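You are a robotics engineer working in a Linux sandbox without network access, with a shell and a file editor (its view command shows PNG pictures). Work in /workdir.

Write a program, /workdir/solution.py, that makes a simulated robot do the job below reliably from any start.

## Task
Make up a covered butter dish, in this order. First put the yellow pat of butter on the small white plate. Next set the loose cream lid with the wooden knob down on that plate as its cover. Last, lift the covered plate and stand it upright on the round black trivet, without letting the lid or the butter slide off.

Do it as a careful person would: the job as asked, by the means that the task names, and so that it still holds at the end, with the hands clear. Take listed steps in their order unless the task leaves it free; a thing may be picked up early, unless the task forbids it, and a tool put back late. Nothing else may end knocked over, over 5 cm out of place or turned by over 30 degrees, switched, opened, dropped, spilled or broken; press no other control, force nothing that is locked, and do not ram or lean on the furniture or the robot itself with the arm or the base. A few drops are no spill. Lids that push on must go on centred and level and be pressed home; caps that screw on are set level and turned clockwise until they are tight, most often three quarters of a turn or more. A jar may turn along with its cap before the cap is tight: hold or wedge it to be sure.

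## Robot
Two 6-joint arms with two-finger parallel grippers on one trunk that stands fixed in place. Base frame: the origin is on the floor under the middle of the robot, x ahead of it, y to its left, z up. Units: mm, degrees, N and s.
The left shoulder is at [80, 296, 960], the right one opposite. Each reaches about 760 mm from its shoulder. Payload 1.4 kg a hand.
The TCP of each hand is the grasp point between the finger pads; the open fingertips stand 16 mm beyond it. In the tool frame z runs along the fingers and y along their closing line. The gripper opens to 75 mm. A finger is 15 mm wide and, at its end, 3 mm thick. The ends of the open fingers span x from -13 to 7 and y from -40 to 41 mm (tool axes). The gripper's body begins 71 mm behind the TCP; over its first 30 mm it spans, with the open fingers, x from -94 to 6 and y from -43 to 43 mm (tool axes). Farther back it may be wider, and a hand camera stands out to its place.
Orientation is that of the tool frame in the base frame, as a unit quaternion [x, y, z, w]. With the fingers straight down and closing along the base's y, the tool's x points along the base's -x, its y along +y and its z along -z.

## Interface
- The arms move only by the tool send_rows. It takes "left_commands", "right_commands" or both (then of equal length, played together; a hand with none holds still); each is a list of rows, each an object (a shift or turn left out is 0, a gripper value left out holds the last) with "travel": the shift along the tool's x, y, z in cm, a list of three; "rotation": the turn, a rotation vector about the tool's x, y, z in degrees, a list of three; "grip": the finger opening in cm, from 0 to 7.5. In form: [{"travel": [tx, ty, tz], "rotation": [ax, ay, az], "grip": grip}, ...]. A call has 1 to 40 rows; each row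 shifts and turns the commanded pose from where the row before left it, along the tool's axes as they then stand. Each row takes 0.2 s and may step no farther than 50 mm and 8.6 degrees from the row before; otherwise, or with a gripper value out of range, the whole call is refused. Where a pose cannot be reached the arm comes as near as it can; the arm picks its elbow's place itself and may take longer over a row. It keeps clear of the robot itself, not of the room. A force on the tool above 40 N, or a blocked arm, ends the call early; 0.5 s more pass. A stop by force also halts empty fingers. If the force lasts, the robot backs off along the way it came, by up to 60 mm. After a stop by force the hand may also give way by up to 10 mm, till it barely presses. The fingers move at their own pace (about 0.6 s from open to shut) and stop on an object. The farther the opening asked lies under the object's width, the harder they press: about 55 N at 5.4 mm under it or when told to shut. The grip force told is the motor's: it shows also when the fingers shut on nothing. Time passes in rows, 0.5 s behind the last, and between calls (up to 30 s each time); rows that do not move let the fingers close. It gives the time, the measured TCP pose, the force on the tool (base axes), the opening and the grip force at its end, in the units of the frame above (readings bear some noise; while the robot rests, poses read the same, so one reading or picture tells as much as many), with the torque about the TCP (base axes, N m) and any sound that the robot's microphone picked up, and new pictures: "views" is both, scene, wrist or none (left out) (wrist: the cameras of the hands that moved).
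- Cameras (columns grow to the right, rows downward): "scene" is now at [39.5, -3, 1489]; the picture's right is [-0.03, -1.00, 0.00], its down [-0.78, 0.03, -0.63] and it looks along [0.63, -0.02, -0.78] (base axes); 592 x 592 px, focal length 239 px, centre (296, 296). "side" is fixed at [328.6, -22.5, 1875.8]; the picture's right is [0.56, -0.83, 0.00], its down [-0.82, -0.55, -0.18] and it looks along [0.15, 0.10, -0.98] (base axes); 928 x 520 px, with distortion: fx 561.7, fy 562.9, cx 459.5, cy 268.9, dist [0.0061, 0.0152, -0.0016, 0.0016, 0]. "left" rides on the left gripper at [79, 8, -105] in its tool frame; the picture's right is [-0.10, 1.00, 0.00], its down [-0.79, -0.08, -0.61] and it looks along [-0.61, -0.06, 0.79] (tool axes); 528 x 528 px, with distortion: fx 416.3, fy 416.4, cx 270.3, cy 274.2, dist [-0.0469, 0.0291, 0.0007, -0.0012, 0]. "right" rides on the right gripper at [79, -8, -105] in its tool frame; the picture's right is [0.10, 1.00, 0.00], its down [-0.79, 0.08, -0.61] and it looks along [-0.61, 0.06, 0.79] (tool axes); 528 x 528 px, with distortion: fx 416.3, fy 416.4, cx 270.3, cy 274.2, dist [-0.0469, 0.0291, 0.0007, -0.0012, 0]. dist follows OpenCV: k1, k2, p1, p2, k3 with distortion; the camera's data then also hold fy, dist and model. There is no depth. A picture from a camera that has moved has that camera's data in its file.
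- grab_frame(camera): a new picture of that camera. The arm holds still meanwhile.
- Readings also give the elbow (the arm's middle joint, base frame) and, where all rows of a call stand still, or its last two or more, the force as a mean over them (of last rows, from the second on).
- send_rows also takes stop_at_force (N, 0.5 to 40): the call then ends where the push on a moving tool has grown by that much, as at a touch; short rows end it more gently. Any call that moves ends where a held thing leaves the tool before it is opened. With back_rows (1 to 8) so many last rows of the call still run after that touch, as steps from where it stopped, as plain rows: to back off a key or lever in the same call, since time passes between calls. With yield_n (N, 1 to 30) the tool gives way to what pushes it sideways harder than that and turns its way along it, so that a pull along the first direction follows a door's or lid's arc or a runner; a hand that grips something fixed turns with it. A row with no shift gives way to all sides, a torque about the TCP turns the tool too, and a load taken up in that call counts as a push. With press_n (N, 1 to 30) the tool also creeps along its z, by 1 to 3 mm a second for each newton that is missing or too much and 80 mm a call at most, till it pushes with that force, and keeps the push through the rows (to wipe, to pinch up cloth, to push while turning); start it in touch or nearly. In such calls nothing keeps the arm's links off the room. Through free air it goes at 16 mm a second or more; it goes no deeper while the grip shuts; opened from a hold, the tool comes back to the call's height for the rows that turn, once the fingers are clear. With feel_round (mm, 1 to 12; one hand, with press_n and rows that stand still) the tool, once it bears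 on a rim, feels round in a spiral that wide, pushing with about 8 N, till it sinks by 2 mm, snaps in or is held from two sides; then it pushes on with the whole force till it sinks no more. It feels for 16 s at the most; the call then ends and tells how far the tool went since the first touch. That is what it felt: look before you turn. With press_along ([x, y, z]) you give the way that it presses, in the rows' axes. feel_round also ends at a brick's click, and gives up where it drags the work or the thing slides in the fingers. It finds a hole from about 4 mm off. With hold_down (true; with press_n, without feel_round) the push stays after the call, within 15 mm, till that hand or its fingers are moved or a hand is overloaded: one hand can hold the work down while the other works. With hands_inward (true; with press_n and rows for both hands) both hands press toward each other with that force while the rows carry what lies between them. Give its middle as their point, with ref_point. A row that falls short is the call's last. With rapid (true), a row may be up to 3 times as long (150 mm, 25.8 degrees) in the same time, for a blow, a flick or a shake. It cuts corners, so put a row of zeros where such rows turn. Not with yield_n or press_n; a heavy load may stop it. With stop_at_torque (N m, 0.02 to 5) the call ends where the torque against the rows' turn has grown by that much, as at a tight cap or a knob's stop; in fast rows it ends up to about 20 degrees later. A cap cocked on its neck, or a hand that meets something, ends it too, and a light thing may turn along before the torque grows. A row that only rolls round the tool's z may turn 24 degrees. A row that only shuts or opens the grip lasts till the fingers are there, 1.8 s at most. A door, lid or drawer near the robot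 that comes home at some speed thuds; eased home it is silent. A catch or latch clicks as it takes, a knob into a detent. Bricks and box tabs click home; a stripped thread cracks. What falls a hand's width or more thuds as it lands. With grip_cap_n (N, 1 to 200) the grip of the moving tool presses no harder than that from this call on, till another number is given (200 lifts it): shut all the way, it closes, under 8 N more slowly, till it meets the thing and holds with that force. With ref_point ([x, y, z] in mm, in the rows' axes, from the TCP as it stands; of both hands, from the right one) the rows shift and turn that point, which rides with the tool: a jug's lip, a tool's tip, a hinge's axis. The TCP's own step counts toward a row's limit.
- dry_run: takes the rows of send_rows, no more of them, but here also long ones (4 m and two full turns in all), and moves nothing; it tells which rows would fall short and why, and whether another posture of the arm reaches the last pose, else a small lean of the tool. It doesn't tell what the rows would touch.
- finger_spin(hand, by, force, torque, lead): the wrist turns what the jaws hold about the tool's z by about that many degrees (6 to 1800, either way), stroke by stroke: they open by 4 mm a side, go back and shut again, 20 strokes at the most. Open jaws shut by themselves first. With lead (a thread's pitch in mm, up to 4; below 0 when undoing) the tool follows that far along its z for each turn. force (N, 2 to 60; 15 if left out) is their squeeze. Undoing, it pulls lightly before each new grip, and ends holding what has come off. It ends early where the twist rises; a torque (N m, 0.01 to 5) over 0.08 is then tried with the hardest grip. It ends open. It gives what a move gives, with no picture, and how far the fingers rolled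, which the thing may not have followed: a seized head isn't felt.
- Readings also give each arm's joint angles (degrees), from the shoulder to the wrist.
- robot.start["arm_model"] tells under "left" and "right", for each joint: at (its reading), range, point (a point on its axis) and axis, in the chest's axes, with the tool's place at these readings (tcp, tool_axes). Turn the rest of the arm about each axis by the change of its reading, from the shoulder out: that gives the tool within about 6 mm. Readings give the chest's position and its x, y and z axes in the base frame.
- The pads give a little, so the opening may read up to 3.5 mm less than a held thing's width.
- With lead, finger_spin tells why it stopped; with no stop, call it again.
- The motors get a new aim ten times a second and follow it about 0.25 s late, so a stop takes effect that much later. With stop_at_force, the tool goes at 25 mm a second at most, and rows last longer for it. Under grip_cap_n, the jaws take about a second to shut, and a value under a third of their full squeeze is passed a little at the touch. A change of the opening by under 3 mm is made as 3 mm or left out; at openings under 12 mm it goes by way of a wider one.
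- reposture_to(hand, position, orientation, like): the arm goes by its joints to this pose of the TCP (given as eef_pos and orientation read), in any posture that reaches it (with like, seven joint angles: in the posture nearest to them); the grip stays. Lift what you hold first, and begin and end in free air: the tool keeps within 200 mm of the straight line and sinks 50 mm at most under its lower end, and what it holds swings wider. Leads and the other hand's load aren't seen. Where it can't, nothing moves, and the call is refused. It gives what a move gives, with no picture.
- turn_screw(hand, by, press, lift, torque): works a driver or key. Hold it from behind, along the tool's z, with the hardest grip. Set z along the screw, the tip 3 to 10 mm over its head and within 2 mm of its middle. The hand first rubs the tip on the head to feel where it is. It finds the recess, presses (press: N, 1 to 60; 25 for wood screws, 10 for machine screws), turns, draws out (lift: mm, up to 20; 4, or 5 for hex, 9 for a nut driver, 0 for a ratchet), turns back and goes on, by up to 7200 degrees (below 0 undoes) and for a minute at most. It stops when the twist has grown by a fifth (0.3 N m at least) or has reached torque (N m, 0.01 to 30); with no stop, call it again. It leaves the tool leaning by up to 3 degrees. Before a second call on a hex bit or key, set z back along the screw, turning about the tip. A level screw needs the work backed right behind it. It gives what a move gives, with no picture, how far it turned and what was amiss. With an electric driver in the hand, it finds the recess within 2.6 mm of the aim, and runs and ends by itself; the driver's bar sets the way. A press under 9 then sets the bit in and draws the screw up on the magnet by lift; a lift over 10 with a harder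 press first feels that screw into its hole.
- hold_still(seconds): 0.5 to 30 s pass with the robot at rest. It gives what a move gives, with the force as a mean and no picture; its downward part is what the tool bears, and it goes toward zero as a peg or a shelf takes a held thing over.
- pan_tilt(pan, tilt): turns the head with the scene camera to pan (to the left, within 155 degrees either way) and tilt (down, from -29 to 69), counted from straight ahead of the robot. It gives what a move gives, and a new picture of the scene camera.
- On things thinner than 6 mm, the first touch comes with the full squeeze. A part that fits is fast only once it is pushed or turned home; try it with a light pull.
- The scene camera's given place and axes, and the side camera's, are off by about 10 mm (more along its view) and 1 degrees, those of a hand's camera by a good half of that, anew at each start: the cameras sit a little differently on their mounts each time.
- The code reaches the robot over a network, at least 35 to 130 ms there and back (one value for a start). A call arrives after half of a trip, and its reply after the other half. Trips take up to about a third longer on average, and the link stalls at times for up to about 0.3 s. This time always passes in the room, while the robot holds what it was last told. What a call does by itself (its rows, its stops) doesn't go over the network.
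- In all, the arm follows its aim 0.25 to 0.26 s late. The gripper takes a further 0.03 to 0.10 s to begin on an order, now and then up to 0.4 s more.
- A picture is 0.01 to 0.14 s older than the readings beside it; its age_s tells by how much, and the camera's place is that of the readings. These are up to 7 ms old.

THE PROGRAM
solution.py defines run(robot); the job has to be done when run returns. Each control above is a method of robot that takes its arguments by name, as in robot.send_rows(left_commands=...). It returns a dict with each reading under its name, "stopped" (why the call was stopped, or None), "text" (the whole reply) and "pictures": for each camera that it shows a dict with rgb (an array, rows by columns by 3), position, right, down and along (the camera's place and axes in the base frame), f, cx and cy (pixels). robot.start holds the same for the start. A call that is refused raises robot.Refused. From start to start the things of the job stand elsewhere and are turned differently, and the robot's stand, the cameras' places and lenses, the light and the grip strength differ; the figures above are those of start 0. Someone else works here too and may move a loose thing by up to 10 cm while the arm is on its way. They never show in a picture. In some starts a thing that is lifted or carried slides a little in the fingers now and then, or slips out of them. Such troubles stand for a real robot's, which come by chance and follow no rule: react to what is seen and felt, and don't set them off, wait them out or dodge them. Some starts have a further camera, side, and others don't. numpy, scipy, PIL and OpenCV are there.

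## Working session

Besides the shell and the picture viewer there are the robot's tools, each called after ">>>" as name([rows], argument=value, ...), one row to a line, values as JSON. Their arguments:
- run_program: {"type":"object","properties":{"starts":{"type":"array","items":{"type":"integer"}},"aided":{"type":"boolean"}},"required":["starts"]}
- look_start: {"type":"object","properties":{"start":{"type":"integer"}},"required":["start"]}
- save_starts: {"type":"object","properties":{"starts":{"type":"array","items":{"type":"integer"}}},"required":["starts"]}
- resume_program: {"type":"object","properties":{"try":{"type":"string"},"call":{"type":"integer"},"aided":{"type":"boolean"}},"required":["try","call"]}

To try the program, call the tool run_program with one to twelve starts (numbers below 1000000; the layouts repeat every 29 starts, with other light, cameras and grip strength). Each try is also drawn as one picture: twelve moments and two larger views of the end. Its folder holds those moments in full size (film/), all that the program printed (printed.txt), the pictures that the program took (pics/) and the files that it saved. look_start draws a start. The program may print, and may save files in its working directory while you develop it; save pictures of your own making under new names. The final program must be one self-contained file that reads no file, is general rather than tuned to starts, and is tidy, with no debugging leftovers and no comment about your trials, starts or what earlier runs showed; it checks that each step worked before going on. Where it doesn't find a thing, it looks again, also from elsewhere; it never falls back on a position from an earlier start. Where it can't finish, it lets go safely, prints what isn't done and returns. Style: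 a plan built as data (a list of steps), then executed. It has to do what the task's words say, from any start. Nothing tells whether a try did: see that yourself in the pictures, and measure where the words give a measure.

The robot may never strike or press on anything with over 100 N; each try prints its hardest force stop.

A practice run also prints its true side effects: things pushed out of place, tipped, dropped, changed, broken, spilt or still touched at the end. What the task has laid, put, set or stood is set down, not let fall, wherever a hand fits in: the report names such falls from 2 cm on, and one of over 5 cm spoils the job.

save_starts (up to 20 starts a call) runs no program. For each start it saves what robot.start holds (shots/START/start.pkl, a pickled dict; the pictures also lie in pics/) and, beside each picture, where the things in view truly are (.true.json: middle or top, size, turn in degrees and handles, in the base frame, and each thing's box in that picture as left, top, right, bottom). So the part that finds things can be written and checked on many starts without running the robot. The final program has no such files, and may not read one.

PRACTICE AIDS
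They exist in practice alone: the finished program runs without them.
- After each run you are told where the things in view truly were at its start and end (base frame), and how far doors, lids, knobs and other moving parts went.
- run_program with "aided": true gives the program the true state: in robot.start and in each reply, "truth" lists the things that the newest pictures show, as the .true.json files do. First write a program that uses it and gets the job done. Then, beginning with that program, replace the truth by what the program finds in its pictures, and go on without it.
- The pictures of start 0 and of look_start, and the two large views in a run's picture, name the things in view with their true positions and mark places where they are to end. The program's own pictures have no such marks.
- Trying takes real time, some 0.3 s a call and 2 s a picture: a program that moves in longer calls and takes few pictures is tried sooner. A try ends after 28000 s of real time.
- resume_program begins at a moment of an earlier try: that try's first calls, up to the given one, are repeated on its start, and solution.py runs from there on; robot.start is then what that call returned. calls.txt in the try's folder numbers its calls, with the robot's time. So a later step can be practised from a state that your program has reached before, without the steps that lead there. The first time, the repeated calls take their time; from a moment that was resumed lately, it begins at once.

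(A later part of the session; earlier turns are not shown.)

>>> run_program(starts=[2,5,8], aided=true)

```text
start 2: the program ran to its end; ended at 588 s after 418 calls; force stops 0; side effects: none; picture: runs/009_start2/film.png
truly, at the start (base frame, mm): butter pat middle [524.0, -120.0, 921.0]; butter plate top [470.0, 142.0, 916.0], turned -8.0 degrees; lid middle [539.0, 320.0, 932.0], turned -90.0 degrees; side plate middle [470.0, 142.0, 920.0], turned -8.0 degrees; trivet top [800.0, 57.0, 928.0], turned 120.0 degrees; oven mode dial middle [324.0, -362.0, 817.0], turned to 0.0 degrees (shut 0.0, open 270.0); front left hob knob middle [488.0, -428.0, 924.0], turned to 0.0 degrees (shut 0.0, open 180.0); baking unit top drawer middle [581.0, 240.0, 744.0], slid to 0.0 (shut 0.0, open 420.0); back left hob knob middle [488.0, -518.0, 924.0], turned to 0.0 degrees (shut 0.0, open 180.0); back right hob knob middle [488.0, -608.0, 924.0], turned to 0.0 degrees (shut 0.0, open 180.0); white pie dish middle [584.0, 570.0, 932.0], turned -90.0 degrees; cherry pie middle [584.0, 570.0, 939.0], turned -90.0 degrees; hob grate middle [724.0, -384.0, 931.0], turned -90.0 degrees
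truly, at the end (base frame, mm): butter pat middle [789.0, 59.0, 945.0]; butter plate top [791.0, 59.0, 934.0], turned -4.0 degrees; lid middle [787.0, 61.0, 963.0], turned -103.0 degrees; side plate middle [791.0, 59.0, 938.0], turned -4.0 degrees; trivet top [800.0, 57.0, 928.0], turned 120.0 degrees; trivet middle [800.0, 57.0, 919.0], turned 120.0 degrees; front left hob knob middle [488.0, -428.0, 924.0], turned to 0.0 degrees (shut 0.0, open 180.0); baking unit top drawer middle [581.0, 240.0, 744.0], slid to 0.0 (shut 0.0, open 420.0); oven mode dial middle [324.0, -362.0, 817.0], turned to 0.0 degrees (shut 0.0, open 270.0); back left hob knob middle [488.0, -518.0, 924.0], turned to 0.0 degrees (shut 0.0, open 180.0); back right hob knob middle [488.0, -608.0, 924.0], turned to 0.0 degrees (shut 0.0, open 180.0); pastry ruler middle [938.0, 360.0, 911.0], turned 165.0 degrees; hob grate middle [724.0, -384.0, 931.0], turned -90.0 degrees
truly, parts that move: oven mode dial turns from 0 (shut) to 270 (open) degrees: 0 at the start, 0 to 0 on the way, 0 at the end; front left hob knob turns from 0 (shut) to 180 (open) degrees: 0 at the start, 0 to 0 on the way, 0 at the end; baking unit top drawer slides from 0 (shut) to 420 (open) mm: 0 at the start, 0 to 0 on the way, 0 at the end; back left hob knob turns from 0 (shut) to 180 (open) degrees: 0 at the start, 0 to 0 on the way, 0 at the end; back right hob knob turns from 0 (shut) to 180 (open) degrees: 0 at the start, 0 to 0 on the way, 0 at the end; oven temperature dial turns from 0 (shut) to 260 (open) degrees: 0 at the start, 0 to 0 on the way, 0 at the end; front right hob knob turns from 0 (shut) to 180 (open) degrees: 0 at the start, 0 to 0 on the way, 0 at the end
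Setback: the left arm was stopped: stopped in row 8 (left hand): the held thing left the tool; the commanded pose is now the measured one
Setback: the plate is not where it was
Setback: the plate is not where it was
Setback: the plate is not where it was
Setback: the plate is not where it was
Setback: the left arm was stopped: stopped in row 8 (left hand): the held thing left the tool; the commanded pose is now the measured one
Setback: the plate is not where it was
Not done: stand the covered plate on the trivet

start 5: the program ran to its end; ended at 676 s after 451 calls; force stops 0; side effects: bean canister/cap is still touched; picture: runs/009_start5/film.png
truly, at the start (base frame, mm): butter pat middle [617.0, 20.0, 921.0]; butter plate top [432.0, 186.0, 916.0], turned 163.0 degrees; lid middle [523.0, 370.0, 932.0], turned -90.0 degrees; side plate middle [432.0, 186.0, 920.0], turned 163.0 degrees; trivet top [794.0, 168.0, 928.0], turned -163.0 degrees; back left hob knob middle [438.0, -468.0, 924.0], turned to 0.0 degrees (shut 0.0, open 180.0); front left hob knob middle [438.0, -378.0, 924.0], turned to 0.0 degrees (shut 0.0, open 180.0); back right hob knob middle [438.0, -558.0, 924.0], turned to 0.0 degrees (shut 0.0, open 180.0); oven mode dial middle [274.0, -312.0, 817.0], turned to 0.0 degrees (shut 0.0, open 270.0); oven temperature dial middle [274.0, -652.0, 817.0], turned to 0.0 degrees (shut 0.0, open 260.0); baking unit top drawer middle [531.0, 290.0, 744.0], slid to 0.0 (shut 0.0, open 420.0); cherry pie middle [568.0, 620.0, 939.0], turned -90.0 degrees; white pie dish middle [568.0, 620.0, 932.0], turned -90.0 degrees
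truly, at the end (base frame, mm): butter pat middle [470.0, 147.0, 927.0]; butter plate top [470.0, 146.0, 916.0], turned 144.0 degrees; lid middle [467.0, 144.0, 970.0], turned -124.0 degrees; side plate middle [470.0, 146.0, 920.0], turned 144.0 degrees; trivet top [794.0, 168.0, 928.0], turned -163.0 degrees; baking unit top drawer middle [531.0, 290.0, 744.0], slid to 0.0 (shut 0.0, open 420.0); trivet middle [794.0, 168.0, 919.0], turned -163.0 degrees; cherry pie middle [568.0, 620.0, 939.0], turned -90.0 degrees; white pie dish middle [568.0, 620.0, 932.0], turned -90.0 degrees
truly, parts that move: back left hob knob turns from 0 (shut) to 180 (open) degrees: 0 at the start, 0 to 0 on the way, 0 at the end; front left hob knob turns from 0 (shut) to 180 (open) degrees: 0 at the start, 0 to 0 on the way, 0 at the end; back right hob knob turns from 0 (shut) to 180 (open) degrees: 0 at the start, 0 to 0 on the way, 0 at the end; oven mode dial turns from 0 (shut) to 270 (open) degrees: 0 at the start, 0 to 0 on the way, 0 at the end; oven temperature dial turns from 0 (shut) to 260 (open) degrees: 0 at the start, 0 to 0 on the way, 0 at the end; baking unit top drawer slides from 0 (shut) to 420 (open) mm: 0 at the start, 0 to 0 on the way, 0 at the end; front right hob knob turns from 0 (shut) to 180 (open) degrees: 0 at the start, 0 to 0 on the way, 0 at the end
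Setback: the plate is not where it was
Setback: the plate is not where it was
Setback: the plate is not where it was
Setback: the plate is not where it was
Setback: the plate is not where it was
Setback: the plate is not where it was
Setback: the plate is not where it was
Not done: cover the plate with the lid; stand the covered plate on the trivet

start 8: the program ran to its end; ended at 551 s after 410 calls; force stops 0; side effects: none; picture: runs/009_start8/film.png
truly, at the start (base frame, mm): butter pat middle [537.0, -361.0, 921.0]; butter plate top [499.0, -183.0, 916.0], turned -62.0 degrees; lid middle [568.0, 20.0, 932.0], turned -90.0 degrees; side plate middle [499.0, -183.0, 920.0], turned -62.0 degrees; trivet top [770.0, -135.0, 928.0], turned -172.0 degrees; oven mode dial middle [324.0, -662.0, 817.0], turned to 0.0 degrees (shut 0.0, open 270.0); front left hob knob middle [488.0, -728.0, 924.0], turned to 0.0 degrees (shut 0.0, open 180.0); white pie dish middle [613.0, 270.0, 932.0], turned -90.0 degrees; cherry pie middle [613.0, 270.0, 939.0], turned -90.0 degrees; back left hob knob middle [488.0, -818.0, 924.0], turned to 0.0 degrees (shut 0.0, open 180.0); back right hob knob middle [488.0, -908.0, 924.0], turned to 0.0 degrees (shut 0.0, open 180.0); pastry strip middle [514.0, 597.0, 916.0]; pastry strip middle [561.0, 596.0, 916.0]; oven door middle [353.0, -832.0, 530.0], turned to -0.0 degrees (shut 0.0, open 88.0); baking unit top drawer middle [581.0, -60.0, 744.0], slid to 0.0 (shut 0.0, open 420.0)
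truly, at the end (base frame, mm): butter pat middle [504.0, -181.0, 927.0]; butter plate top [499.0, -183.0, 916.0], turned -61.0 degrees; lid middle [495.0, -184.0, 945.0], turned -104.0 degrees; side plate middle [499.0, -183.0, 920.0], turned -61.0 degrees; trivet top [770.0, -135.0, 928.0], turned -172.0 degrees; pastry strip middle [514.0, 597.0, 916.0]; pastry strip middle [561.0, 596.0, 916.0]; baking unit top drawer middle [581.0, -60.0, 744.0], slid to 0.0 (shut 0.0, open 420.0); trivet middle [770.0, -135.0, 919.0], turned -172.0 degrees; pastry strip middle [605.0, 600.0, 916.0]; cherry pie middle [613.0, 270.0, 939.0], turned -90.0 degrees; white pie dish middle [613.0, 270.0, 932.0], turned -90.0 degrees; pastry strip middle [654.0, 597.0, 916.0]
truly, parts that move: oven mode dial turns from 0 (shut) to 270 (open) degrees: 0 at the start, 0 to 0 on the way, 0 at the end; front left hob knob turns from 0 (shut) to 180 (open) degrees: 0 at the start, 0 to 0 on the way, 0 at the end; back left hob knob turns from 0 (shut) to 180 (open) degrees: 0 at the start, 0 to 0 on the way, 0 at the end; back right hob knob turns from 0 (shut) to 180 (open) degrees: 0 at the start, 0 to 0 on the way, 0 at the end; oven door turns from 0 (shut) to 88 (open) degrees: -0 at the start, -0 to -0 on the way, -0 at the end; baking unit top drawer slides from 0 (shut) to 420 (open) mm: 0 at the start, 0 to 0 on the way, 0 at the end
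Not done: cover the plate with the lid; stand the covered plate on the trivet
```

```bash
cd /workdir/dev; ls; wc -l src/*; cat src/a_geo.py src/b_vision.py
```

```text
base.py
bot.py
brief.sh
build.sh
ds.py
e1.py
e2.py
e3.py
e4.py
fits.pkl
kin.py
lag.py
lib.py
mont.py
mount.pkl
show.py
src
t1.py
t2.py
t3.py
t4.py
t5.py
tints.pkl
u1.py
u2.py
u3.py
u4.py
vis0.py
vis1.py
  157 src/a_geo.py
  244 src/b_vision.py
   99 src/c_chart.py
  180 src/d_arm.py
   57 src/e_plan.py
  355 src/f_job.py
   83 src/z_debug.py
 1175 total
"""Make up a covered butter dish: butter on the plate, lid on the plate, plate on the trivet.

The things are found by fitting their outlines to the pictures of the head and hand cameras.
Every fit also corrects the arms' joint readings. Units are mm, degrees and N.
"""
from dataclasses import dataclass, replace
from itertools import product
from typing import Callable, NamedTuple

import cv2
import numpy as np
from scipy.spatial.transform import Rotation

UP = np.array([0., 0., 1.])
SIDES = {'left': 1, 'right': -1}


class Setback(Exception):
    """A step did not go as planned and has to be begun again."""


# ---------------------------------------------------------------- geometry

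def turn(vector):
    return cv2.Rodrigues(np.radians(np.asarray(vector, float)))[0]


def turn_vector(R):
    return Rotation.from_matrix(R).as_rotvec(degrees=True)


def norm(v):
    return np.linalg.norm(v, axis=-1)


def unit(v):
    return v / np.maximum(norm(v), 1e-9)[..., None]


def wrap(angle):
    return (angle + 180) % 360 - 180


def heading(v):
    return np.degrees(np.arctan2(v[1], v[0]))


def toward(yaw):
    return turn(yaw * UP)[:, 0]


def facing(yaw, lean, roll=0):
    """Tool axes with the fingers leaning from straight down toward the heading yaw."""
    return turn(yaw * UP) @ turn([0, -lean, 0]) @ np.diag([-1., 1., -1.]) @ turn(roll * UP)


class Pose(NamedTuple):
    p: np.ndarray
    R: np.ndarray

    def __matmul__(self, other):
        return Pose(self.p + self.R @ other.p, self.R @ other.R)

    def inverse(self):
        return Pose(-self.R.T @ self.p, self.R.T)

    def apply(self, points):
        return np.asarray(points) @ self.R.T + self.p

    def raised(self, height):
        return Pose(self.p + height * UP, self.R)

    def backed(self, distance):
        return Pose(self.p - distance * self.R[:, 2], self.R)

    def nudged(self, step):
        return Pose(self.p + step[:3], turn(step[3:]) @ self.R)

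    def minus(self, other):
        return np.r_[self.p - other.p, turn_vector(self.R @ other.R.T)]

    def tilt(self):
        return np.degrees(np.arccos(np.clip(self.R[2, 2], -1, 1)))

    def tipping(self):
        """The pose without its turn about its own axis."""
        return Pose(self.p, turn(self.tilt() * unit(np.cross(UP, self.R[:, 2]))))


def upright(position, yaw=0):
    return Pose(np.asarray(position, float), turn(yaw * UP))


def apart(a, b):
    return norm((a.p - b.p)[:2])


class Kinematics:
    """One arm: base yaw, three pitch joints, wrist yaw and wrist roll."""

    def __init__(self, start, side):
        model, used = start['arm_model'][side], [0, 1, 3, 4, 5, 6]
        chest = Pose(np.array(start['chest position']), np.array(start['chest axes']).T)
        self.at, self.limits = np.array(model['at'])[used], np.array(model['range'])[used]
        self.points = points = chest.apply(model['point'])[used]
        self.axes = axes = unit(np.array(model['axis'])[used] @ chest.R.T)
        self.tool = Pose(chest.apply(model['tcp']),
                         Rotation.from_matrix(chest.R @ np.array(model['tool_axes']).T).as_matrix())
        along = np.linalg.lstsq(np.c_[axes[4], -axes[5]], points[5] - points[4], rcond=None)[0]
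        wrist = points[5] + along[1] * axes[5]
        self.wrist = self.tool.inverse().apply(wrist)
        self.base = points[0] * [1, 1, 0]
        self.shoulder = np.array([norm((points[1] - self.base)[:2]), points[1][2]])
        self.links = norm(np.diff([*points[1:4], wrist], axis=0))
        across = np.cross(UP, toward(self.bearing(wrist)))
        z = self.tool.R[:, 2]
        self.signs = np.sign(np.sum(axes * [UP, across, across, across, np.cross(z, across), z], 1))
        self.zero = self.at - self.signs * self.angles(self.tool)

    def bearing(self, point):
        return heading(point - self.base)

    def angles(self, pose):
        wrist = pose.apply(self.wrist) - self.base
        out, (x, y, z) = unit(wrist * [1, 1, 0]), pose.R.T
        pitch = np.arctan2(z @ out, z[2])
        upper, fore, hand = self.links
        r, h = [wrist @ out, wrist[2]] - self.shoulder - hand * np.array([np.sin(pitch), np.cos(pitch)])
        elbow = np.arccos(np.clip((r ** 2 + h ** 2 - upper ** 2 - fore ** 2) / (2 * upper * fore), -1, 1))
        lift = np.arctan2(r, h) - np.arctan2(fore * np.sin(elbow), upper + fore * np.cos(elbow))
        under = np.cos(pitch) * out - np.sin(pitch) * UP
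        rest = [lift, elbow, pitch - lift - elbow, np.arcsin(z[1] * out[0] - z[0] * out[1]),
                np.arctan2(-under @ y, under @ x)]
        return np.r_[heading(wrist), wrap(np.degrees(rest))]

    def solve(self, pose):
        return self.zero + self.signs * self.angles(pose)

    def margin(self, joints):
        """Degrees left to a stretched elbow, or three times those to a joint's limit if that is less."""
        elbow = self.signs[2] * (joints[2] - self.zero[2])
        return min(elbow - 12, 3 * np.min(np.minimum(joints - self.limits[:, 0], self.limits[:, 1] - joints)))

    def chain(self, joints):
        """The tool's pose, and each joint's axis and a point on it."""
        link, axes, points = upright([0, 0, 0]), [], []
        for axis, point, angle in zip(self.axes, self.points, joints - self.at):
            axes.append(link.R @ axis)
            points.append(link.apply(point))
            R = turn(axis * angle)
            link = link @ Pose(point - R @ point, R)
        return link @ self.tool, np.array(axes), np.array(points)

    def pose(self, joints):
        return self.chain(joints)[0]


# ---------------------------------------------------------------- outlines in pictures

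def rings(profile, count=72):
    a = np.linspace(0, 2 * np.pi, count, endpoint=False)
    return np.concatenate([np.c_[r * np.cos(a), r * np.sin(a), np.full(count, z)] for r, z in profile])


def rounded_block(size, radius):
    corner = np.array(size) / 2 - radius + radius * unit(np.array(list(product((0, .5, 1), repeat=3))[1:]))
    return np.concatenate([corner * signs for signs in product((1, -1), repeat=3)]) + UP * size[2] / 2


# How well a step in (brightness, yellowness, redness) from outside to inside fits an edge.
def pale(step):
    return np.maximum(step[..., 0], -0.5 * step[..., 0]) + 3 * step[..., 1]


def yellow(step):
    return step[..., 1]


def brown(step):
    return step[..., 1] + step[..., 2]


def dark(step):
    return -step[..., 0]


class Part(NamedTuple):
    cloud: np.ndarray
    contrast: Callable
    samples: int
    tints: tuple


SHAPES = {
    'trivet': [Part(rings([(88, 13), (88.5, 18)]), dark, 80, ((-3, -.12, -.08), (-.12, .12, .08)))],
    'plate': [Part(rings([(79.5, 21), (62.8, 8.3), (40, 0)]), pale, 80, ((-.3, .02, -.05), (2, .25, .1)))],
    'lid': [Part(rings([(56, .5), (55.3, 15.9), (51.9, 19.4), (40, 24), (10, 26)]), pale, 70,
                 ((-.4, .01, -.05), (2, .35, .1))),
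            Part(rings([(9, 35.2), (10.2, 36.2), (10.2, 40.7), (6.8, 44)], 24), brown, 20,
                 ((-1.5, .08, .05), (.2, .8, .4)))],
    'butter': [Part(rounded_block((45, 39.5, 22.9), 5), yellow, 60, ((-.6, .17, -.06), (1, .8, .16)))],
}
FINGER = np.array([[7.1, 20.7, -45.6], [6.9, 7.3, -13.2], [6.9, 2, 16], [3, 0, 16],
                   [-9.5, 0, 10.3], [-45.1, 0, -43]])


def cloud(shape):
    return np.concatenate([part.cloud for part in shape])


EXTENTS = {name: (norm(cloud(shape)[:, :2]).max(), cloud(shape)[:, 2].max()) for name, shape in SHAPES.items()}


def given_pose(picture):
    axes = np.c_[picture['right'], picture['down'], picture['along']]
    return Pose(np.array(picture['position'], float), Rotation.from_matrix(axes).as_matrix())


class Fit(NamedTuple):
    pose: Pose
    score: float
    covariance: np.ndarray
    width: float


class View:
    """A picture, the pose of its camera and the parts of it that are known to be hidden."""

    def __init__(self, picture, pose):
        self.pose = pose
        self.focal = np.array([picture['f'], picture.get('fy', picture['f'])])
        self.centre = np.array([picture['cx'], picture['cy']])
        self.distortion = picture.get('dist', np.zeros(5))
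        rgb = cv2.GaussianBlur(np.asarray(picture['rgb'], np.float32), (0, 0), 0.7)
        r, g, b = np.log(rgb + 20).transpose(2, 0, 1)
        self.colours = np.dstack([(r + g + b) / 3, (r + g) / 2 - b, r - g])
        self.size = np.array(r.shape[::-1])
        self.hidden = np.zeros(r.shape, np.uint8)

    def lens(self, points):
        x, y = np.moveaxis(np.clip(points[..., :2] / np.maximum(points[..., 2:], 1), -3, 3), -1, 0)
        k1, k2, p1, p2, k3 = self.distortion
        r = x * x + y * y
        gain = 1 + r * (k1 + r * (k2 + r * k3))
        return np.stack([x * gain + 2 * p1 * x * y + p2 * (r + 2 * x * x),
                         y * gain + p1 * (r + 2 * y * y) + 2 * p2 * x * y], -1) * self.focal + self.centre

    def project(self, points):
        return self.lens((points - self.pose.p) @ self.pose.R)

    def width(self, shape, pose):
        return np.ptp(self.project(pose.apply(shape[0].cloud)), axis=0).max()

    def hide(self, points, margin=3):
        hull = cv2.convexHull(self.project(points).round().astype(np.int32))
        cv2.fillPoly(self.hidden, [hull], 1)
        cv2.polylines(self.hidden, [hull], True, 1, 2 * margin)

    def shows(self, pixels):
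        column, row = np.moveaxis(np.clip(pixels, 0, self.size - 1).astype(int), -1, 0)
        return np.all((pixels > 3) & (pixels < self.size - 4), -1) & (self.hidden[row, column] == 0)

    def sample(self, pixels, colours=None):
        grid = pixels.reshape(len(pixels), -1, 2).astype(np.float32)
        values = cv2.remap(self.colours if colours is None else colours, grid[..., 0], grid[..., 1],
                           cv2.INTER_LINEAR, borderMode=cv2.BORDER_REPLICATE)
        return values.reshape(*pixels.shape[:-1], 3)

    def edges(self, pixels, normals, reach, contrast):
        """The best edge within reach along each normal, and a weight from 0 to 1 for it."""
        steps, sideways = np.arange(-reach - 2., reach + 3), np.arange(-2., 3)
        strips = (pixels[:, None, None] + steps[:, None, None] * normals[:, None, None]
                  + sideways[:, None] * (normals[:, ::-1] * [-1, 1])[:, None, None])
        profile = self.sample(strips).mean(2)
        strength = contrast(profile[:, :-2] - profile[:, 2:])
        before, here, after, steps = strength[:, :-2], strength[:, 1:-1], strength[:, 2:], steps[2:-2]
        peaks = np.where((here >= before) & (here > after) & (here > 0), here, 0)
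        best = np.arange(len(pixels)), np.argmax(peaks * np.exp(-0.5 * (steps / (0.8 * reach + 1)) ** 2), 1)
        between = 0.5 * (before - after) / np.minimum(before - 2 * here + after, -1e-6)
        offsets = steps[best[1]] + np.clip(between[best], -.5, .5)
        return pixels + offsets[:, None] * normals, peaks[best] / (peaks[best] + 0.03)

    def outline(self, part, pose, count):
        """Points of a part that lie on its outline, and the outward normals there."""
        pixels = self.project(pose.apply(part.cloud)).astype(np.float32)
        hull = cv2.convexHull(pixels, returnPoints=False, clockwise=False).ravel()
        hull = np.r_[hull, hull[0]]
        sides = np.diff(pixels[hull], axis=0)
        ends = np.r_[0, np.cumsum(norm(sides) + 1e-6)]
        place = np.interp((np.arange(count) + .5) * ends[-1] / count, ends, np.arange(len(ends)))
        side, share = place.astype(int), place[:, None] % 1
        points = part.cloud[hull[side]] * (1 - share) + part.cloud[hull[side + 1]] * share
        return points, unit(sides[side, ::-1] * [1, -1])

    def outlines(self, shape, pose, share=1.):
        """Each part with what the later parts leave uncovered of its outline."""
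        covers = []
        for part in reversed(shape):
            points, normals = self.outline(part, pose, int(share * part.samples))
            pixels = self.project(pose.apply(points))
            free = np.ones(len(points), bool)
            for border, outward in covers:
                free &= np.max(np.sum((pixels[:, None] - border) * outward, 2), 1) > 1
            covers.append((pixels, normals))
            if free.any():
                yield part, points[free], normals[free]

    def refine(self, shape, pose, expected, spread, reaches):
        """Draw an outline onto the edges nearby; spread is the covariance about the expected pose."""
        prior = np.linalg.inv(spread)
        for reach in reaches:
            found = []
            for part, points, normals in self.outlines(shape, pose):
                pixels = self.project(pose.apply(points))
                found.append((points, normals, self.shows(pixels),
                              *self.edges(pixels, normals, reach, part.contrast)))
            points, normals, shown, edges, weights = map(np.concatenate, zip(*found))
            weights = weights * shown
            for _ in range(3):
                placed = pose.apply(points)
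                pixels = self.project(placed + np.r_[np.zeros((1, 3)), 0.1 * np.eye(3)][:, None])
                miss = np.sum((pixels[0] - edges) * normals, 1)
                slope = 10 * np.sum((pixels[1:] - pixels[0]) * normals, 2).T
                J = np.c_[slope, np.radians(np.cross(placed - pose.p, slope))]
                weighted = J.T * (weights / (1 + (miss / (0.3 * reach)) ** 2)) ** 2
                information = weighted @ J + prior
                pose = pose.nudged(-np.linalg.solve(information, weighted @ miss + prior @ pose.minus(expected)))
        score = weights @ np.exp(-0.5 * (miss / 0.9) ** 2) / max(shown.sum(), 0.4 * len(shown))
        return Fit(pose, score, np.linalg.inv(information), self.width(shape, pose))

    def tint(self, part, pose):
        """The colour just inside a part's outline, less the colour around it."""
        pixels = self.project(pose.apply(self.outline(part, pose, part.samples)[0]))
        middle, medians = pixels.mean(0), []
        for scales in ((.6, .75), (1.3, 1.5)):
            ring = np.concatenate([middle + scale * (pixels - middle) for scale in scales])
            colours = self.sample(ring)[self.shows(ring)]
            medians.append(np.median(colours, 0) if len(colours) > 8 else np.full(3, np.nan))
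        return medians[0] - medians[1]

    def coloured_like(self, shape, pose):
        tints = [(self.tint(part, pose), *part.tints) for part in shape]
        return not any(np.any((tint < low) | (tint > high)) for tint, low, high in tints)

    def search(self, shape, seeds, spread, tries=4000, keep=6):
        """Fits of a shape near any of the seed poses, the best first."""
        gap = float(np.clip(self.width(shape, seeds[len(seeds) // 2]) / 25, 1.5, 8))
        blurred = cv2.GaussianBlur(self.colours, (0, 0), gap / 3)
        steps = np.random.default_rng(0).normal(size=(max(tries // len(seeds), 150), 6))
        steps[0] = 0
        steps = steps @ np.linalg.cholesky(spread).T
        turns = Rotation.from_rotvec(steps[:, 3:], degrees=True).as_matrix()
        hits = []
        for seed in seeds:
            scores = 0
            for part, points, normals in self.outlines(shape, seed, 0.5):
                pixels = self.project(points @ (turns @ seed.R).transpose(0, 2, 1) + seed.p + steps[:, None, :3])
                step = part.contrast(self.sample(pixels - gap * normals, blurred)
                                     - self.sample(pixels + gap * normals, blurred))
                shown = self.shows(pixels)
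                scores += np.sum(shown * step / (np.abs(step) + 0.1), 1) / np.maximum(shown.sum(1), len(points) / 2)
            hits += [(scores[i], seed.nudged(steps[i]), seed) for i in np.argsort(-scores)[:keep // len(seeds) + 1]]
        hits.sort(key=lambda hit: -hit[0])
        reaches = [max(2, round(gap * share)) for share in (1.8, 1.2, .8, .5, .3, .2)]
        fits = [self.refine(shape, pose, seed, spread, reaches) for _, pose, seed in hits[:keep]]
        return sorted(fits, key=lambda fit: -fit.score)


def fingers(opening, corners=FINGER):
    return [(corners + [0, opening / 2, 0]) * [1, sign, 1] for sign in (1, -1)]


def fit_mount(view, nominal, opening):
    """A hand camera's pose in the tool frame, from the outlines of the fingers, and the fit's score."""
    points, ahead = [], []
    for sign, corners in zip((1, -1), fingers(opening)):
        for a, b, count in zip(corners, corners[1:], (8, 8, 1, 4, 10)):
            points.extend(np.linspace(a, b, count + 2)[1:-1])
            ahead.extend([sign * unit(b - a)] * count)
    points = np.array(points)

    def project(mount, shift=0):
        return view.lens((points + shift - mount.p) @ mount.R)

    normals = unit(project(nominal, np.array(ahead)) - project(nominal))[:, ::-1] * [-1, 1]
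    shifts = np.array(list(product(range(-15, 16), range(-14, 15), range(-16, 17, 2)))) @ nominal.R.T
    pixels = project(nominal, -shifts[:, None])
    step = dark(view.sample(pixels - 3 * normals) - view.sample(pixels + 3 * normals))
    mount = Pose(nominal.p + shifts[np.clip(step, 0, 0.5).sum(1).argmax()], nominal.R)
    prior = np.diag(np.repeat([8., 0.9], 3) ** -2)
    for reach in (8, 6, 4, 3, 2, 2):
        edges, weights = view.edges(project(mount), normals, reach, dark)
        for _ in range(3):
            miss = np.sum((project(mount) - edges) * normals, 1)
            J = np.array([np.sum((project(mount.nudged(nudge)) - project(mount)) * normals, 1) * 20
                          for nudge in 0.05 * np.eye(6)]).T
            weighted = J.T * (2 * weights / (1 + (miss / (0.3 * reach)) ** 2)) ** 2
            mount = mount.nudged(-np.linalg.solve(weighted @ J + prior, weighted @ miss + prior @ mount.minus(nominal)))
    return mount, np.mean(weights * np.exp(-0.5 * (miss / 0.7) ** 2))
```

```bash
cd /workdir/dev; cat src/c_chart.py src/d_arm.py src/e_plan.py
```

```text
# ---------------------------------------------------------------- where things are

# What a thing may rest on: the support, how near its middle, and how far over its base.
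RESTS = {'butter': ('plate', 60, 6), 'lid': ('plate', 70, 13), 'plate': ('trivet', 70, 18)}


class Chart:
    """A Kalman filter over the errors of joints and head camera, the counter's height and the things' places."""

    SLOTS = {'left': slice(0, 6), 'right': slice(6, 12), 'scene': slice(12, 18),
             **{name: slice(19 + 2 * i, 21 + 2 * i) for i, name in enumerate(SHAPES)}}
    COUNTER = 18

    def __init__(self):
        self.state = np.r_[np.zeros(18), 910, np.zeros(8)]
        self.covariance = np.diag(np.r_[[2.2] * 12, 7, 7, 14, [.8] * 3, 8, [500] * 8] ** 2)
        self.yaws, self.askew = {}, {}

    def __getitem__(self, slot):
        return self.state[self.SLOTS[slot]]

    def __contains__(self, name):
        return name in self.yaws

    @property
    def counter(self):
        return self.state[self.COUNTER]

    def resting(self, name, place, yaw=0):
        """The pose that a thing has when it rests at this place."""
        support, within, rise = RESTS.get(name, (None, 0, 0))
        stacked = support in self and norm(place - self[support]) < within
        return upright([*place, self.pose(support).p[2] + rise if stacked else self.counter], yaw)

    def pose(self, name):
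        return self.askew.get(name) or self.resting(name, self[name], self.yaws[name])

    def gap(self, a, b):
        return norm(self[a] - self[b]) if a in self and b in self else np.inf

    def put(self, name, pose, doubt):
        slot = self.SLOTS[name]
        self.state[slot], self.yaws[name] = pose.p[:2], heading(pose.R[:, 0])
        self.covariance[slot], self.covariance[:, slot] = 0, 0
        self.loosen(name, [doubt ** 2] * 2)
        self.askew.pop(name, None)

    def forget(self, name):
        self.yaws.pop(name, None)

    def loosen(self, slot, variances):
        self.covariance[self.SLOTS[slot], self.SLOTS[slot]] += np.diag(variances)

    def correct(self, H, miss, noise, gate=np.inf):
        spread = H @ self.covariance @ H.T + noise
        if miss @ np.linalg.solve(spread, miss) > gate:
            return False
        gain = np.linalg.solve(spread, H @ self.covariance).T
        self.state += gain @ miss
        self.covariance -= gain @ spread @ gain.T
        return True

    def jacobian(self, eye, name, point):
        """How the pose in which a camera sees a resting thing depends on the state."""
        H = np.zeros((6, len(self.state)))
        H[:, self.SLOTS[eye.name]] = -eye.motions(point)
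        H[2, self.COUNTER] = 1
        if name:
            H[:2, self.SLOTS[name]] = np.eye(2)
        return H

    def spread(self, eye, name, point):
        H = self.jacobian(eye, name, point)
        return H @ self.covariance @ H.T

    def note(self, eye, name, fit):
        """Take in a sighting: of a thing where it was, of a moved thing, or of one that lies askew."""
        ray = fit.pose.p - eye.camera.p
        noise = 0.5 * fit.covariance + np.diag([.5, .5, .7, *[.2 + 25 / fit.width] * 3]) ** 2
        noise[:3, :3] += np.outer(ray, ray) * (0.8 / fit.width) ** 2
        H = self.jacobian(eye, name, fit.pose.p)[:5]
        for moved in (False, True):
            if moved or name not in self:
                self.put(name, fit.pose, 100)
            self.loosen(name, [1, 1])
            expected = self.resting(name, self[name])
            miss = np.r_[fit.pose.p - expected.p, np.degrees(np.cross(UP, fit.pose.R[:, 2]))[:2]]
            if self.correct(H, miss, noise[:5, :5], gate=30):
                self.yaws[name] = heading(fit.pose.R[:, 0])
                self.askew.pop(name, None)
                return
        self.askew[name] = fit.pose


def swings(axes, pivots, point):
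    """The shift and turn at a point for one degree about each axis."""
    return np.r_[np.radians(np.cross(axes, point - pivots)).T, axes.T]


# ---------------------------------------------------------------- head and arms

class Head:
    name = 'scene'

    def __init__(self, robot, chart):
        self.robot, self.chart = robot, chart
        self.given = given_pose(robot.start['pictures'][self.name])

    @property
    def camera(self):
        error = self.chart[self.name]
        return self.given @ Pose(error[:3], turn(error[3:]))

    def look(self, pan, tilt):
        picture = self.robot.pan_tilt(pan=pan, tilt=tilt)['pictures'][self.name]
        self.chart.loosen(self.name, [.2] * 3 + [.003] * 3)
        self.given = given_pose(picture)
        return View(picture, self.camera)

    def motions(self, point):
        axes = self.given.R
        return np.c_[np.r_[axes, np.zeros((3, 3))], swings(axes.T, self.given.p, point)]


class Arm:
    """An arm with its hand camera. Poses are true ones: the readings corrected by the chart."""

    FRICTION = np.array([.1, .45, .35, .25, .1, .15])   # degrees that a joint trails its aim
    GIVE = np.array([0, .4, .8, 4.5, 4.5, 4.5])         # degrees per N m of load, shown in the readings
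    SAG = np.array([0, 0, 0, .9, .9, .9])               # degrees per N m, not shown in the readings
    HAND = 1, np.array([-44, 0, -130])                  # a mass and its centre in the tool frame
    EMPTY = 0, np.zeros(3)

    def __init__(self, robot, chart, name):
        self.robot, self.chart, self.name = robot, chart, name
        self.kinematics = Kinematics(robot.start, name)
        self.slack, self.lead, self.load = np.zeros(6), np.zeros(6), self.EMPTY
        self.read(robot.start)
        self.nominal = self.reading.inverse() @ given_pose(robot.start['pictures'][name])
        self.mount, self.mount_score, self.looked_from = self.nominal, 0, self.joints
        # The joints' errors mostly cancel at the fingertips.
        H = np.zeros((3, len(chart.state)))
        H[:, chart.SLOTS[name]] = self.motions(self.pose.p)[:3]
        chart.correct(H, np.zeros(3), 10 ** 2 * np.eye(3))

    def read(self, reply):
        self.reading = Pose(np.array(reply[f'{self.name}_eef_pos'], float),
                            Rotation.from_quat(reply[f'{self.name}_orientation']).as_matrix())
        self.joints = self.kinematics.solve(self.reading)
        self.opening = reply[f'{self.name}_opening']

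    def torques(self, joints, *loads):
        tool, axes, pivots = self.kinematics.chain(joints)
        moments = sum(np.cross(tool.apply(centre) - pivots, -0.00981 * mass * UP) for mass, centre in loads)
        return np.sum(axes * moments, 1)

    def error(self, joints):
        """True less read joint angles: the charted errors, and the wrist's sag under hand and load."""
        return self.chart[self.name] + self.SAG * self.torques(joints, self.HAND, self.load)

    @property
    def pose(self):
        return self.kinematics.pose(self.joints + self.error(self.joints))

    @property
    def camera(self):
        return self.pose @ self.mount

    def motions(self, point):
        return swings(*self.kinematics.chain(self.joints)[1:], point)

    def joints_for(self, pose):
        joints = self.kinematics.solve(pose)
        return joints - self.error(joints)

    def margin(self, pose):
        joints = self.kinematics.solve(pose)
        return min(self.kinematics.margin(joints), self.kinematics.margin(joints - self.chart[self.name]))

    def send(self, rows, **options):
        reply = self.robot.send_rows(**{f'{self.name}_commands': rows}, **options)
        self.read(reply)
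        if reply['stopped']:
            raise Setback(f'the {self.name} arm was stopped: {reply["stopped"]}')

    def grip(self, opening, squeeze=None):
        options = {'grip_cap_n': squeeze} if squeeze else {}
        self.send([{'grip': opening / 10}] + [{}] * (6 if squeeze else 1), **options)

    def between(self, start, goal, share):
        """A pose on the way to a goal; the way swings round the arm's base."""
        base, bearing = self.kinematics.base, self.kinematics.bearing
        swing = wrap(bearing(goal.p) - bearing(start.p))

        def swung(pose, angle):
            return upright(base, angle) @ Pose(pose.p - base, pose.R)

        return swung(start.nudged(share * swung(goal, -swing).minus(start)), share * swing)

    def way(self, goal, pace):
        """Joint angles, row by row, that ease from here to a goal by at most pace mm a row."""
        start = self.pose
        change = np.abs(self.GIVE * self.torques(self.joints, self.load) + self.lead).max()
        for count in range(1 + int(change), 200):
            shares = np.linspace(0, 1, count + 1)
            shares = shares - 0.5 * np.sin(2 * np.pi * shares) / (2 * np.pi)
            poses = [self.between(start, goal, share) for share in shares]
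            way = np.array([self.joints_for(pose) for pose in poses])
            if min(map(self.margin, poses)) < min(0, self.margin(start)):
                way = way[0] + shares[:, None] * (way[-1] - way[0])
                poses = [self.kinematics.pose(joints) for joints in way]
            steps = np.array([b.minus(a) for a, b in zip(poses, poses[1:])])
            if max(norm(steps[:, :3]).max(), 6 * norm(steps[:, 3:]).max()) < pace:
                break
        return way - way[0] + self.joints

    def move(self, goal, pace=35):
        """Go toward a pose, leading each joint by its friction and by what it gives under the load."""
        if self.margin(goal) < 0:
            raise Setback(f'the {self.name} arm cannot reach a pose')
        way = self.way(goal, pace)
        for first in range(0, len(way) - 1, 40):
            leg = way[first:first + 41]
            slack, aims = self.slack, [leg[0] + self.slack + self.lead]
            for before, after in zip(leg, leg[1:]):
                slack = np.clip(slack + 3 * (after - before), -self.FRICTION, self.FRICTION)
                self.lead = self.lead + np.clip(-self.GIVE * self.torques(after, self.load) - self.lead, -1.5, 1.5)
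                aims.append(after + slack + self.lead)
            poses = [self.kinematics.pose(aim) for aim in aims]
            steps = [a.inverse() @ b for a, b in zip(poses, poses[1:])]
            try:
                self.send([{'travel': (step.p / 10).tolist(), 'rotation': turn_vector(step.R).tolist()}
                           for step in steps])
            finally:
                self.slack = np.clip(aims[-1] - self.lead - self.joints, -self.FRICTION, self.FRICTION)

    def settle(self, goal, within, pace=12, tries=5):
        """Go to a pose and correct until the hand is within so many mm of it."""
        for _ in range(tries):
            miss = goal.minus(self.pose)
            if max(norm(miss[:3]), norm(miss[3:])) < within:
                break
            self.move(goal, pace)

    def look(self, empty):
        picture = self.robot.grab_frame(camera=self.name)['pictures'][self.name]
        view = View(picture, None)
        if empty and self.mount_score < 0.65:
            mount, score = fit_mount(view, self.nominal, self.opening)
            if score > self.mount_score:
                self.mount, self.mount_score = mount, score
        self.chart.loosen(self.name, 0.002 * np.abs(self.joints - self.looked_from) + 0.003)
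        self.looked_from, tool = self.joints, self.pose
        view.pose = self.camera
        for finger in fingers(self.opening, np.r_[FINGER, [[-70, 0, -75], [7, 30, -65]]]):
            view.hide(tool.apply(finger))
        view.hidden[int(view.project(tool.apply([7, 0, -60]))[1]):] = 1
        return view

    def park(self):
        """Up, then out to the side, clear of the counter and of the head camera's sight."""
        sign = SIDES[self.name]
        goal = Pose(self.kinematics.base + 240 * toward(42 * sign) + 1030 * UP, facing(40 * sign, 15))
        if norm(goal.p - self.pose.p) < 40:
            return
        for height in (95, 75, 55):
            above = self.pose.raised(self.chart.counter + height - self.pose.p[2])
            if above.p[2] > self.pose.p[2] + 10 and self.margin(above) > 0:
                self.move(above)
                break
        self.move(goal)

    def face(self, point):
        """Hold the hand camera up near the arm's base, looking at a point."""
        sign, base = SIDES[self.name], self.kinematics.base
        place = base + 280 * toward(self.kinematics.bearing(point) + 20 * sign)
        self.move(Pose(place + 1110 * UP, facing(heading(point - place), 42)))


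# ---------------------------------------------------------------- the plan

def pinch(point, R, pad=(-1, 0, 7)):
    """The tool pose that has a spot of the finger pads at a point."""
    return Pose(point - R @ pad, R)


# Each kind of grip yields costs, and tool poses about a level thing at the origin.
def grips_on_block(yaw, bearing, sign):
    for lean, face, skew in product((*range(15, 50, 5), 48, 51, 54), range(4), (0, -10, 10, -20, 20)):
        aside = wrap(yaw + 90 * face + skew - bearing)
        if abs(aside) < 50:
            yield (0.3 * abs(lean - 20) + 0.02 * skew ** 2 + 0.1 * abs(aside),
                   pinch(max(14, lean / 3) * UP, facing(bearing + aside, lean)))


def grips_on_knob(yaw, bearing, sign):
    for lean, skew in product(range(15, 60, 5), (0, -20, 20)):
        yield 0.3 * abs(lean - 20) + 0.2 * abs(skew), pinch(40 * UP, facing(bearing + skew, lean))


def grips_on_rim(yaw, bearing, sign):
    for lean, skew in product((58, 61), (0, -15, 15, -30, 30, -45, 45)):
        rim = 19.5 * UP - 79.5 * toward(bearing + skew)
        yield lean - 58 + 0.2 * abs(skew), pinch(rim, facing(bearing + skew, lean, -90 * sign), (-2, 0, 1))


@dataclass(frozen=True)
class Step:
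    words: str
    thing: str
    onto: str | None        # None: a free spot on the counter
    within: float           # how near the support's middle the thing has to end
    grips: Callable
    opening: float          # of the fingers before they shut
    held: tuple             # the range of the opening with the thing between them
    squeeze: float          # N
    mass: float             # kg
    height: float           # of the thing's base over the counter while it is carried
    pace: float             # mm a row while it is carried
    leeway: tuple           # how far it may be set down short (mm) and leaning (degrees)
    riders: tuple = ()      # what is carried along
    watched: bool = False   # the load hides the support, so the other hand's camera watches it


PLAN = [
    Step('put the butter on the plate', 'butter', 'plate', within=11, grips=grips_on_block, opening=70,
         held=(30, 58), squeeze=3.5, mass=0.03, height=34, pace=18, leeway=(5, 10)),
    Step('cover the plate with the lid', 'lid', 'plate', within=9, grips=grips_on_knob, opening=46,
         held=(6, 25), squeeze=35, mass=0.08, height=42, pace=15, leeway=(0, 4)),
    Step('stand the covered plate on the trivet', 'plate', 'trivet', within=32, grips=grips_on_rim, opening=16,
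         held=(0.5, 9), squeeze=200, mass=0.4, height=34, pace=9, leeway=(22, 0), riders=('lid', 'butter'),
         watched=True),
]
ASIDE = {step.thing: replace(step, words=f'set the {step.thing} aside', onto=None, watched=False) for step in PLAN}
```

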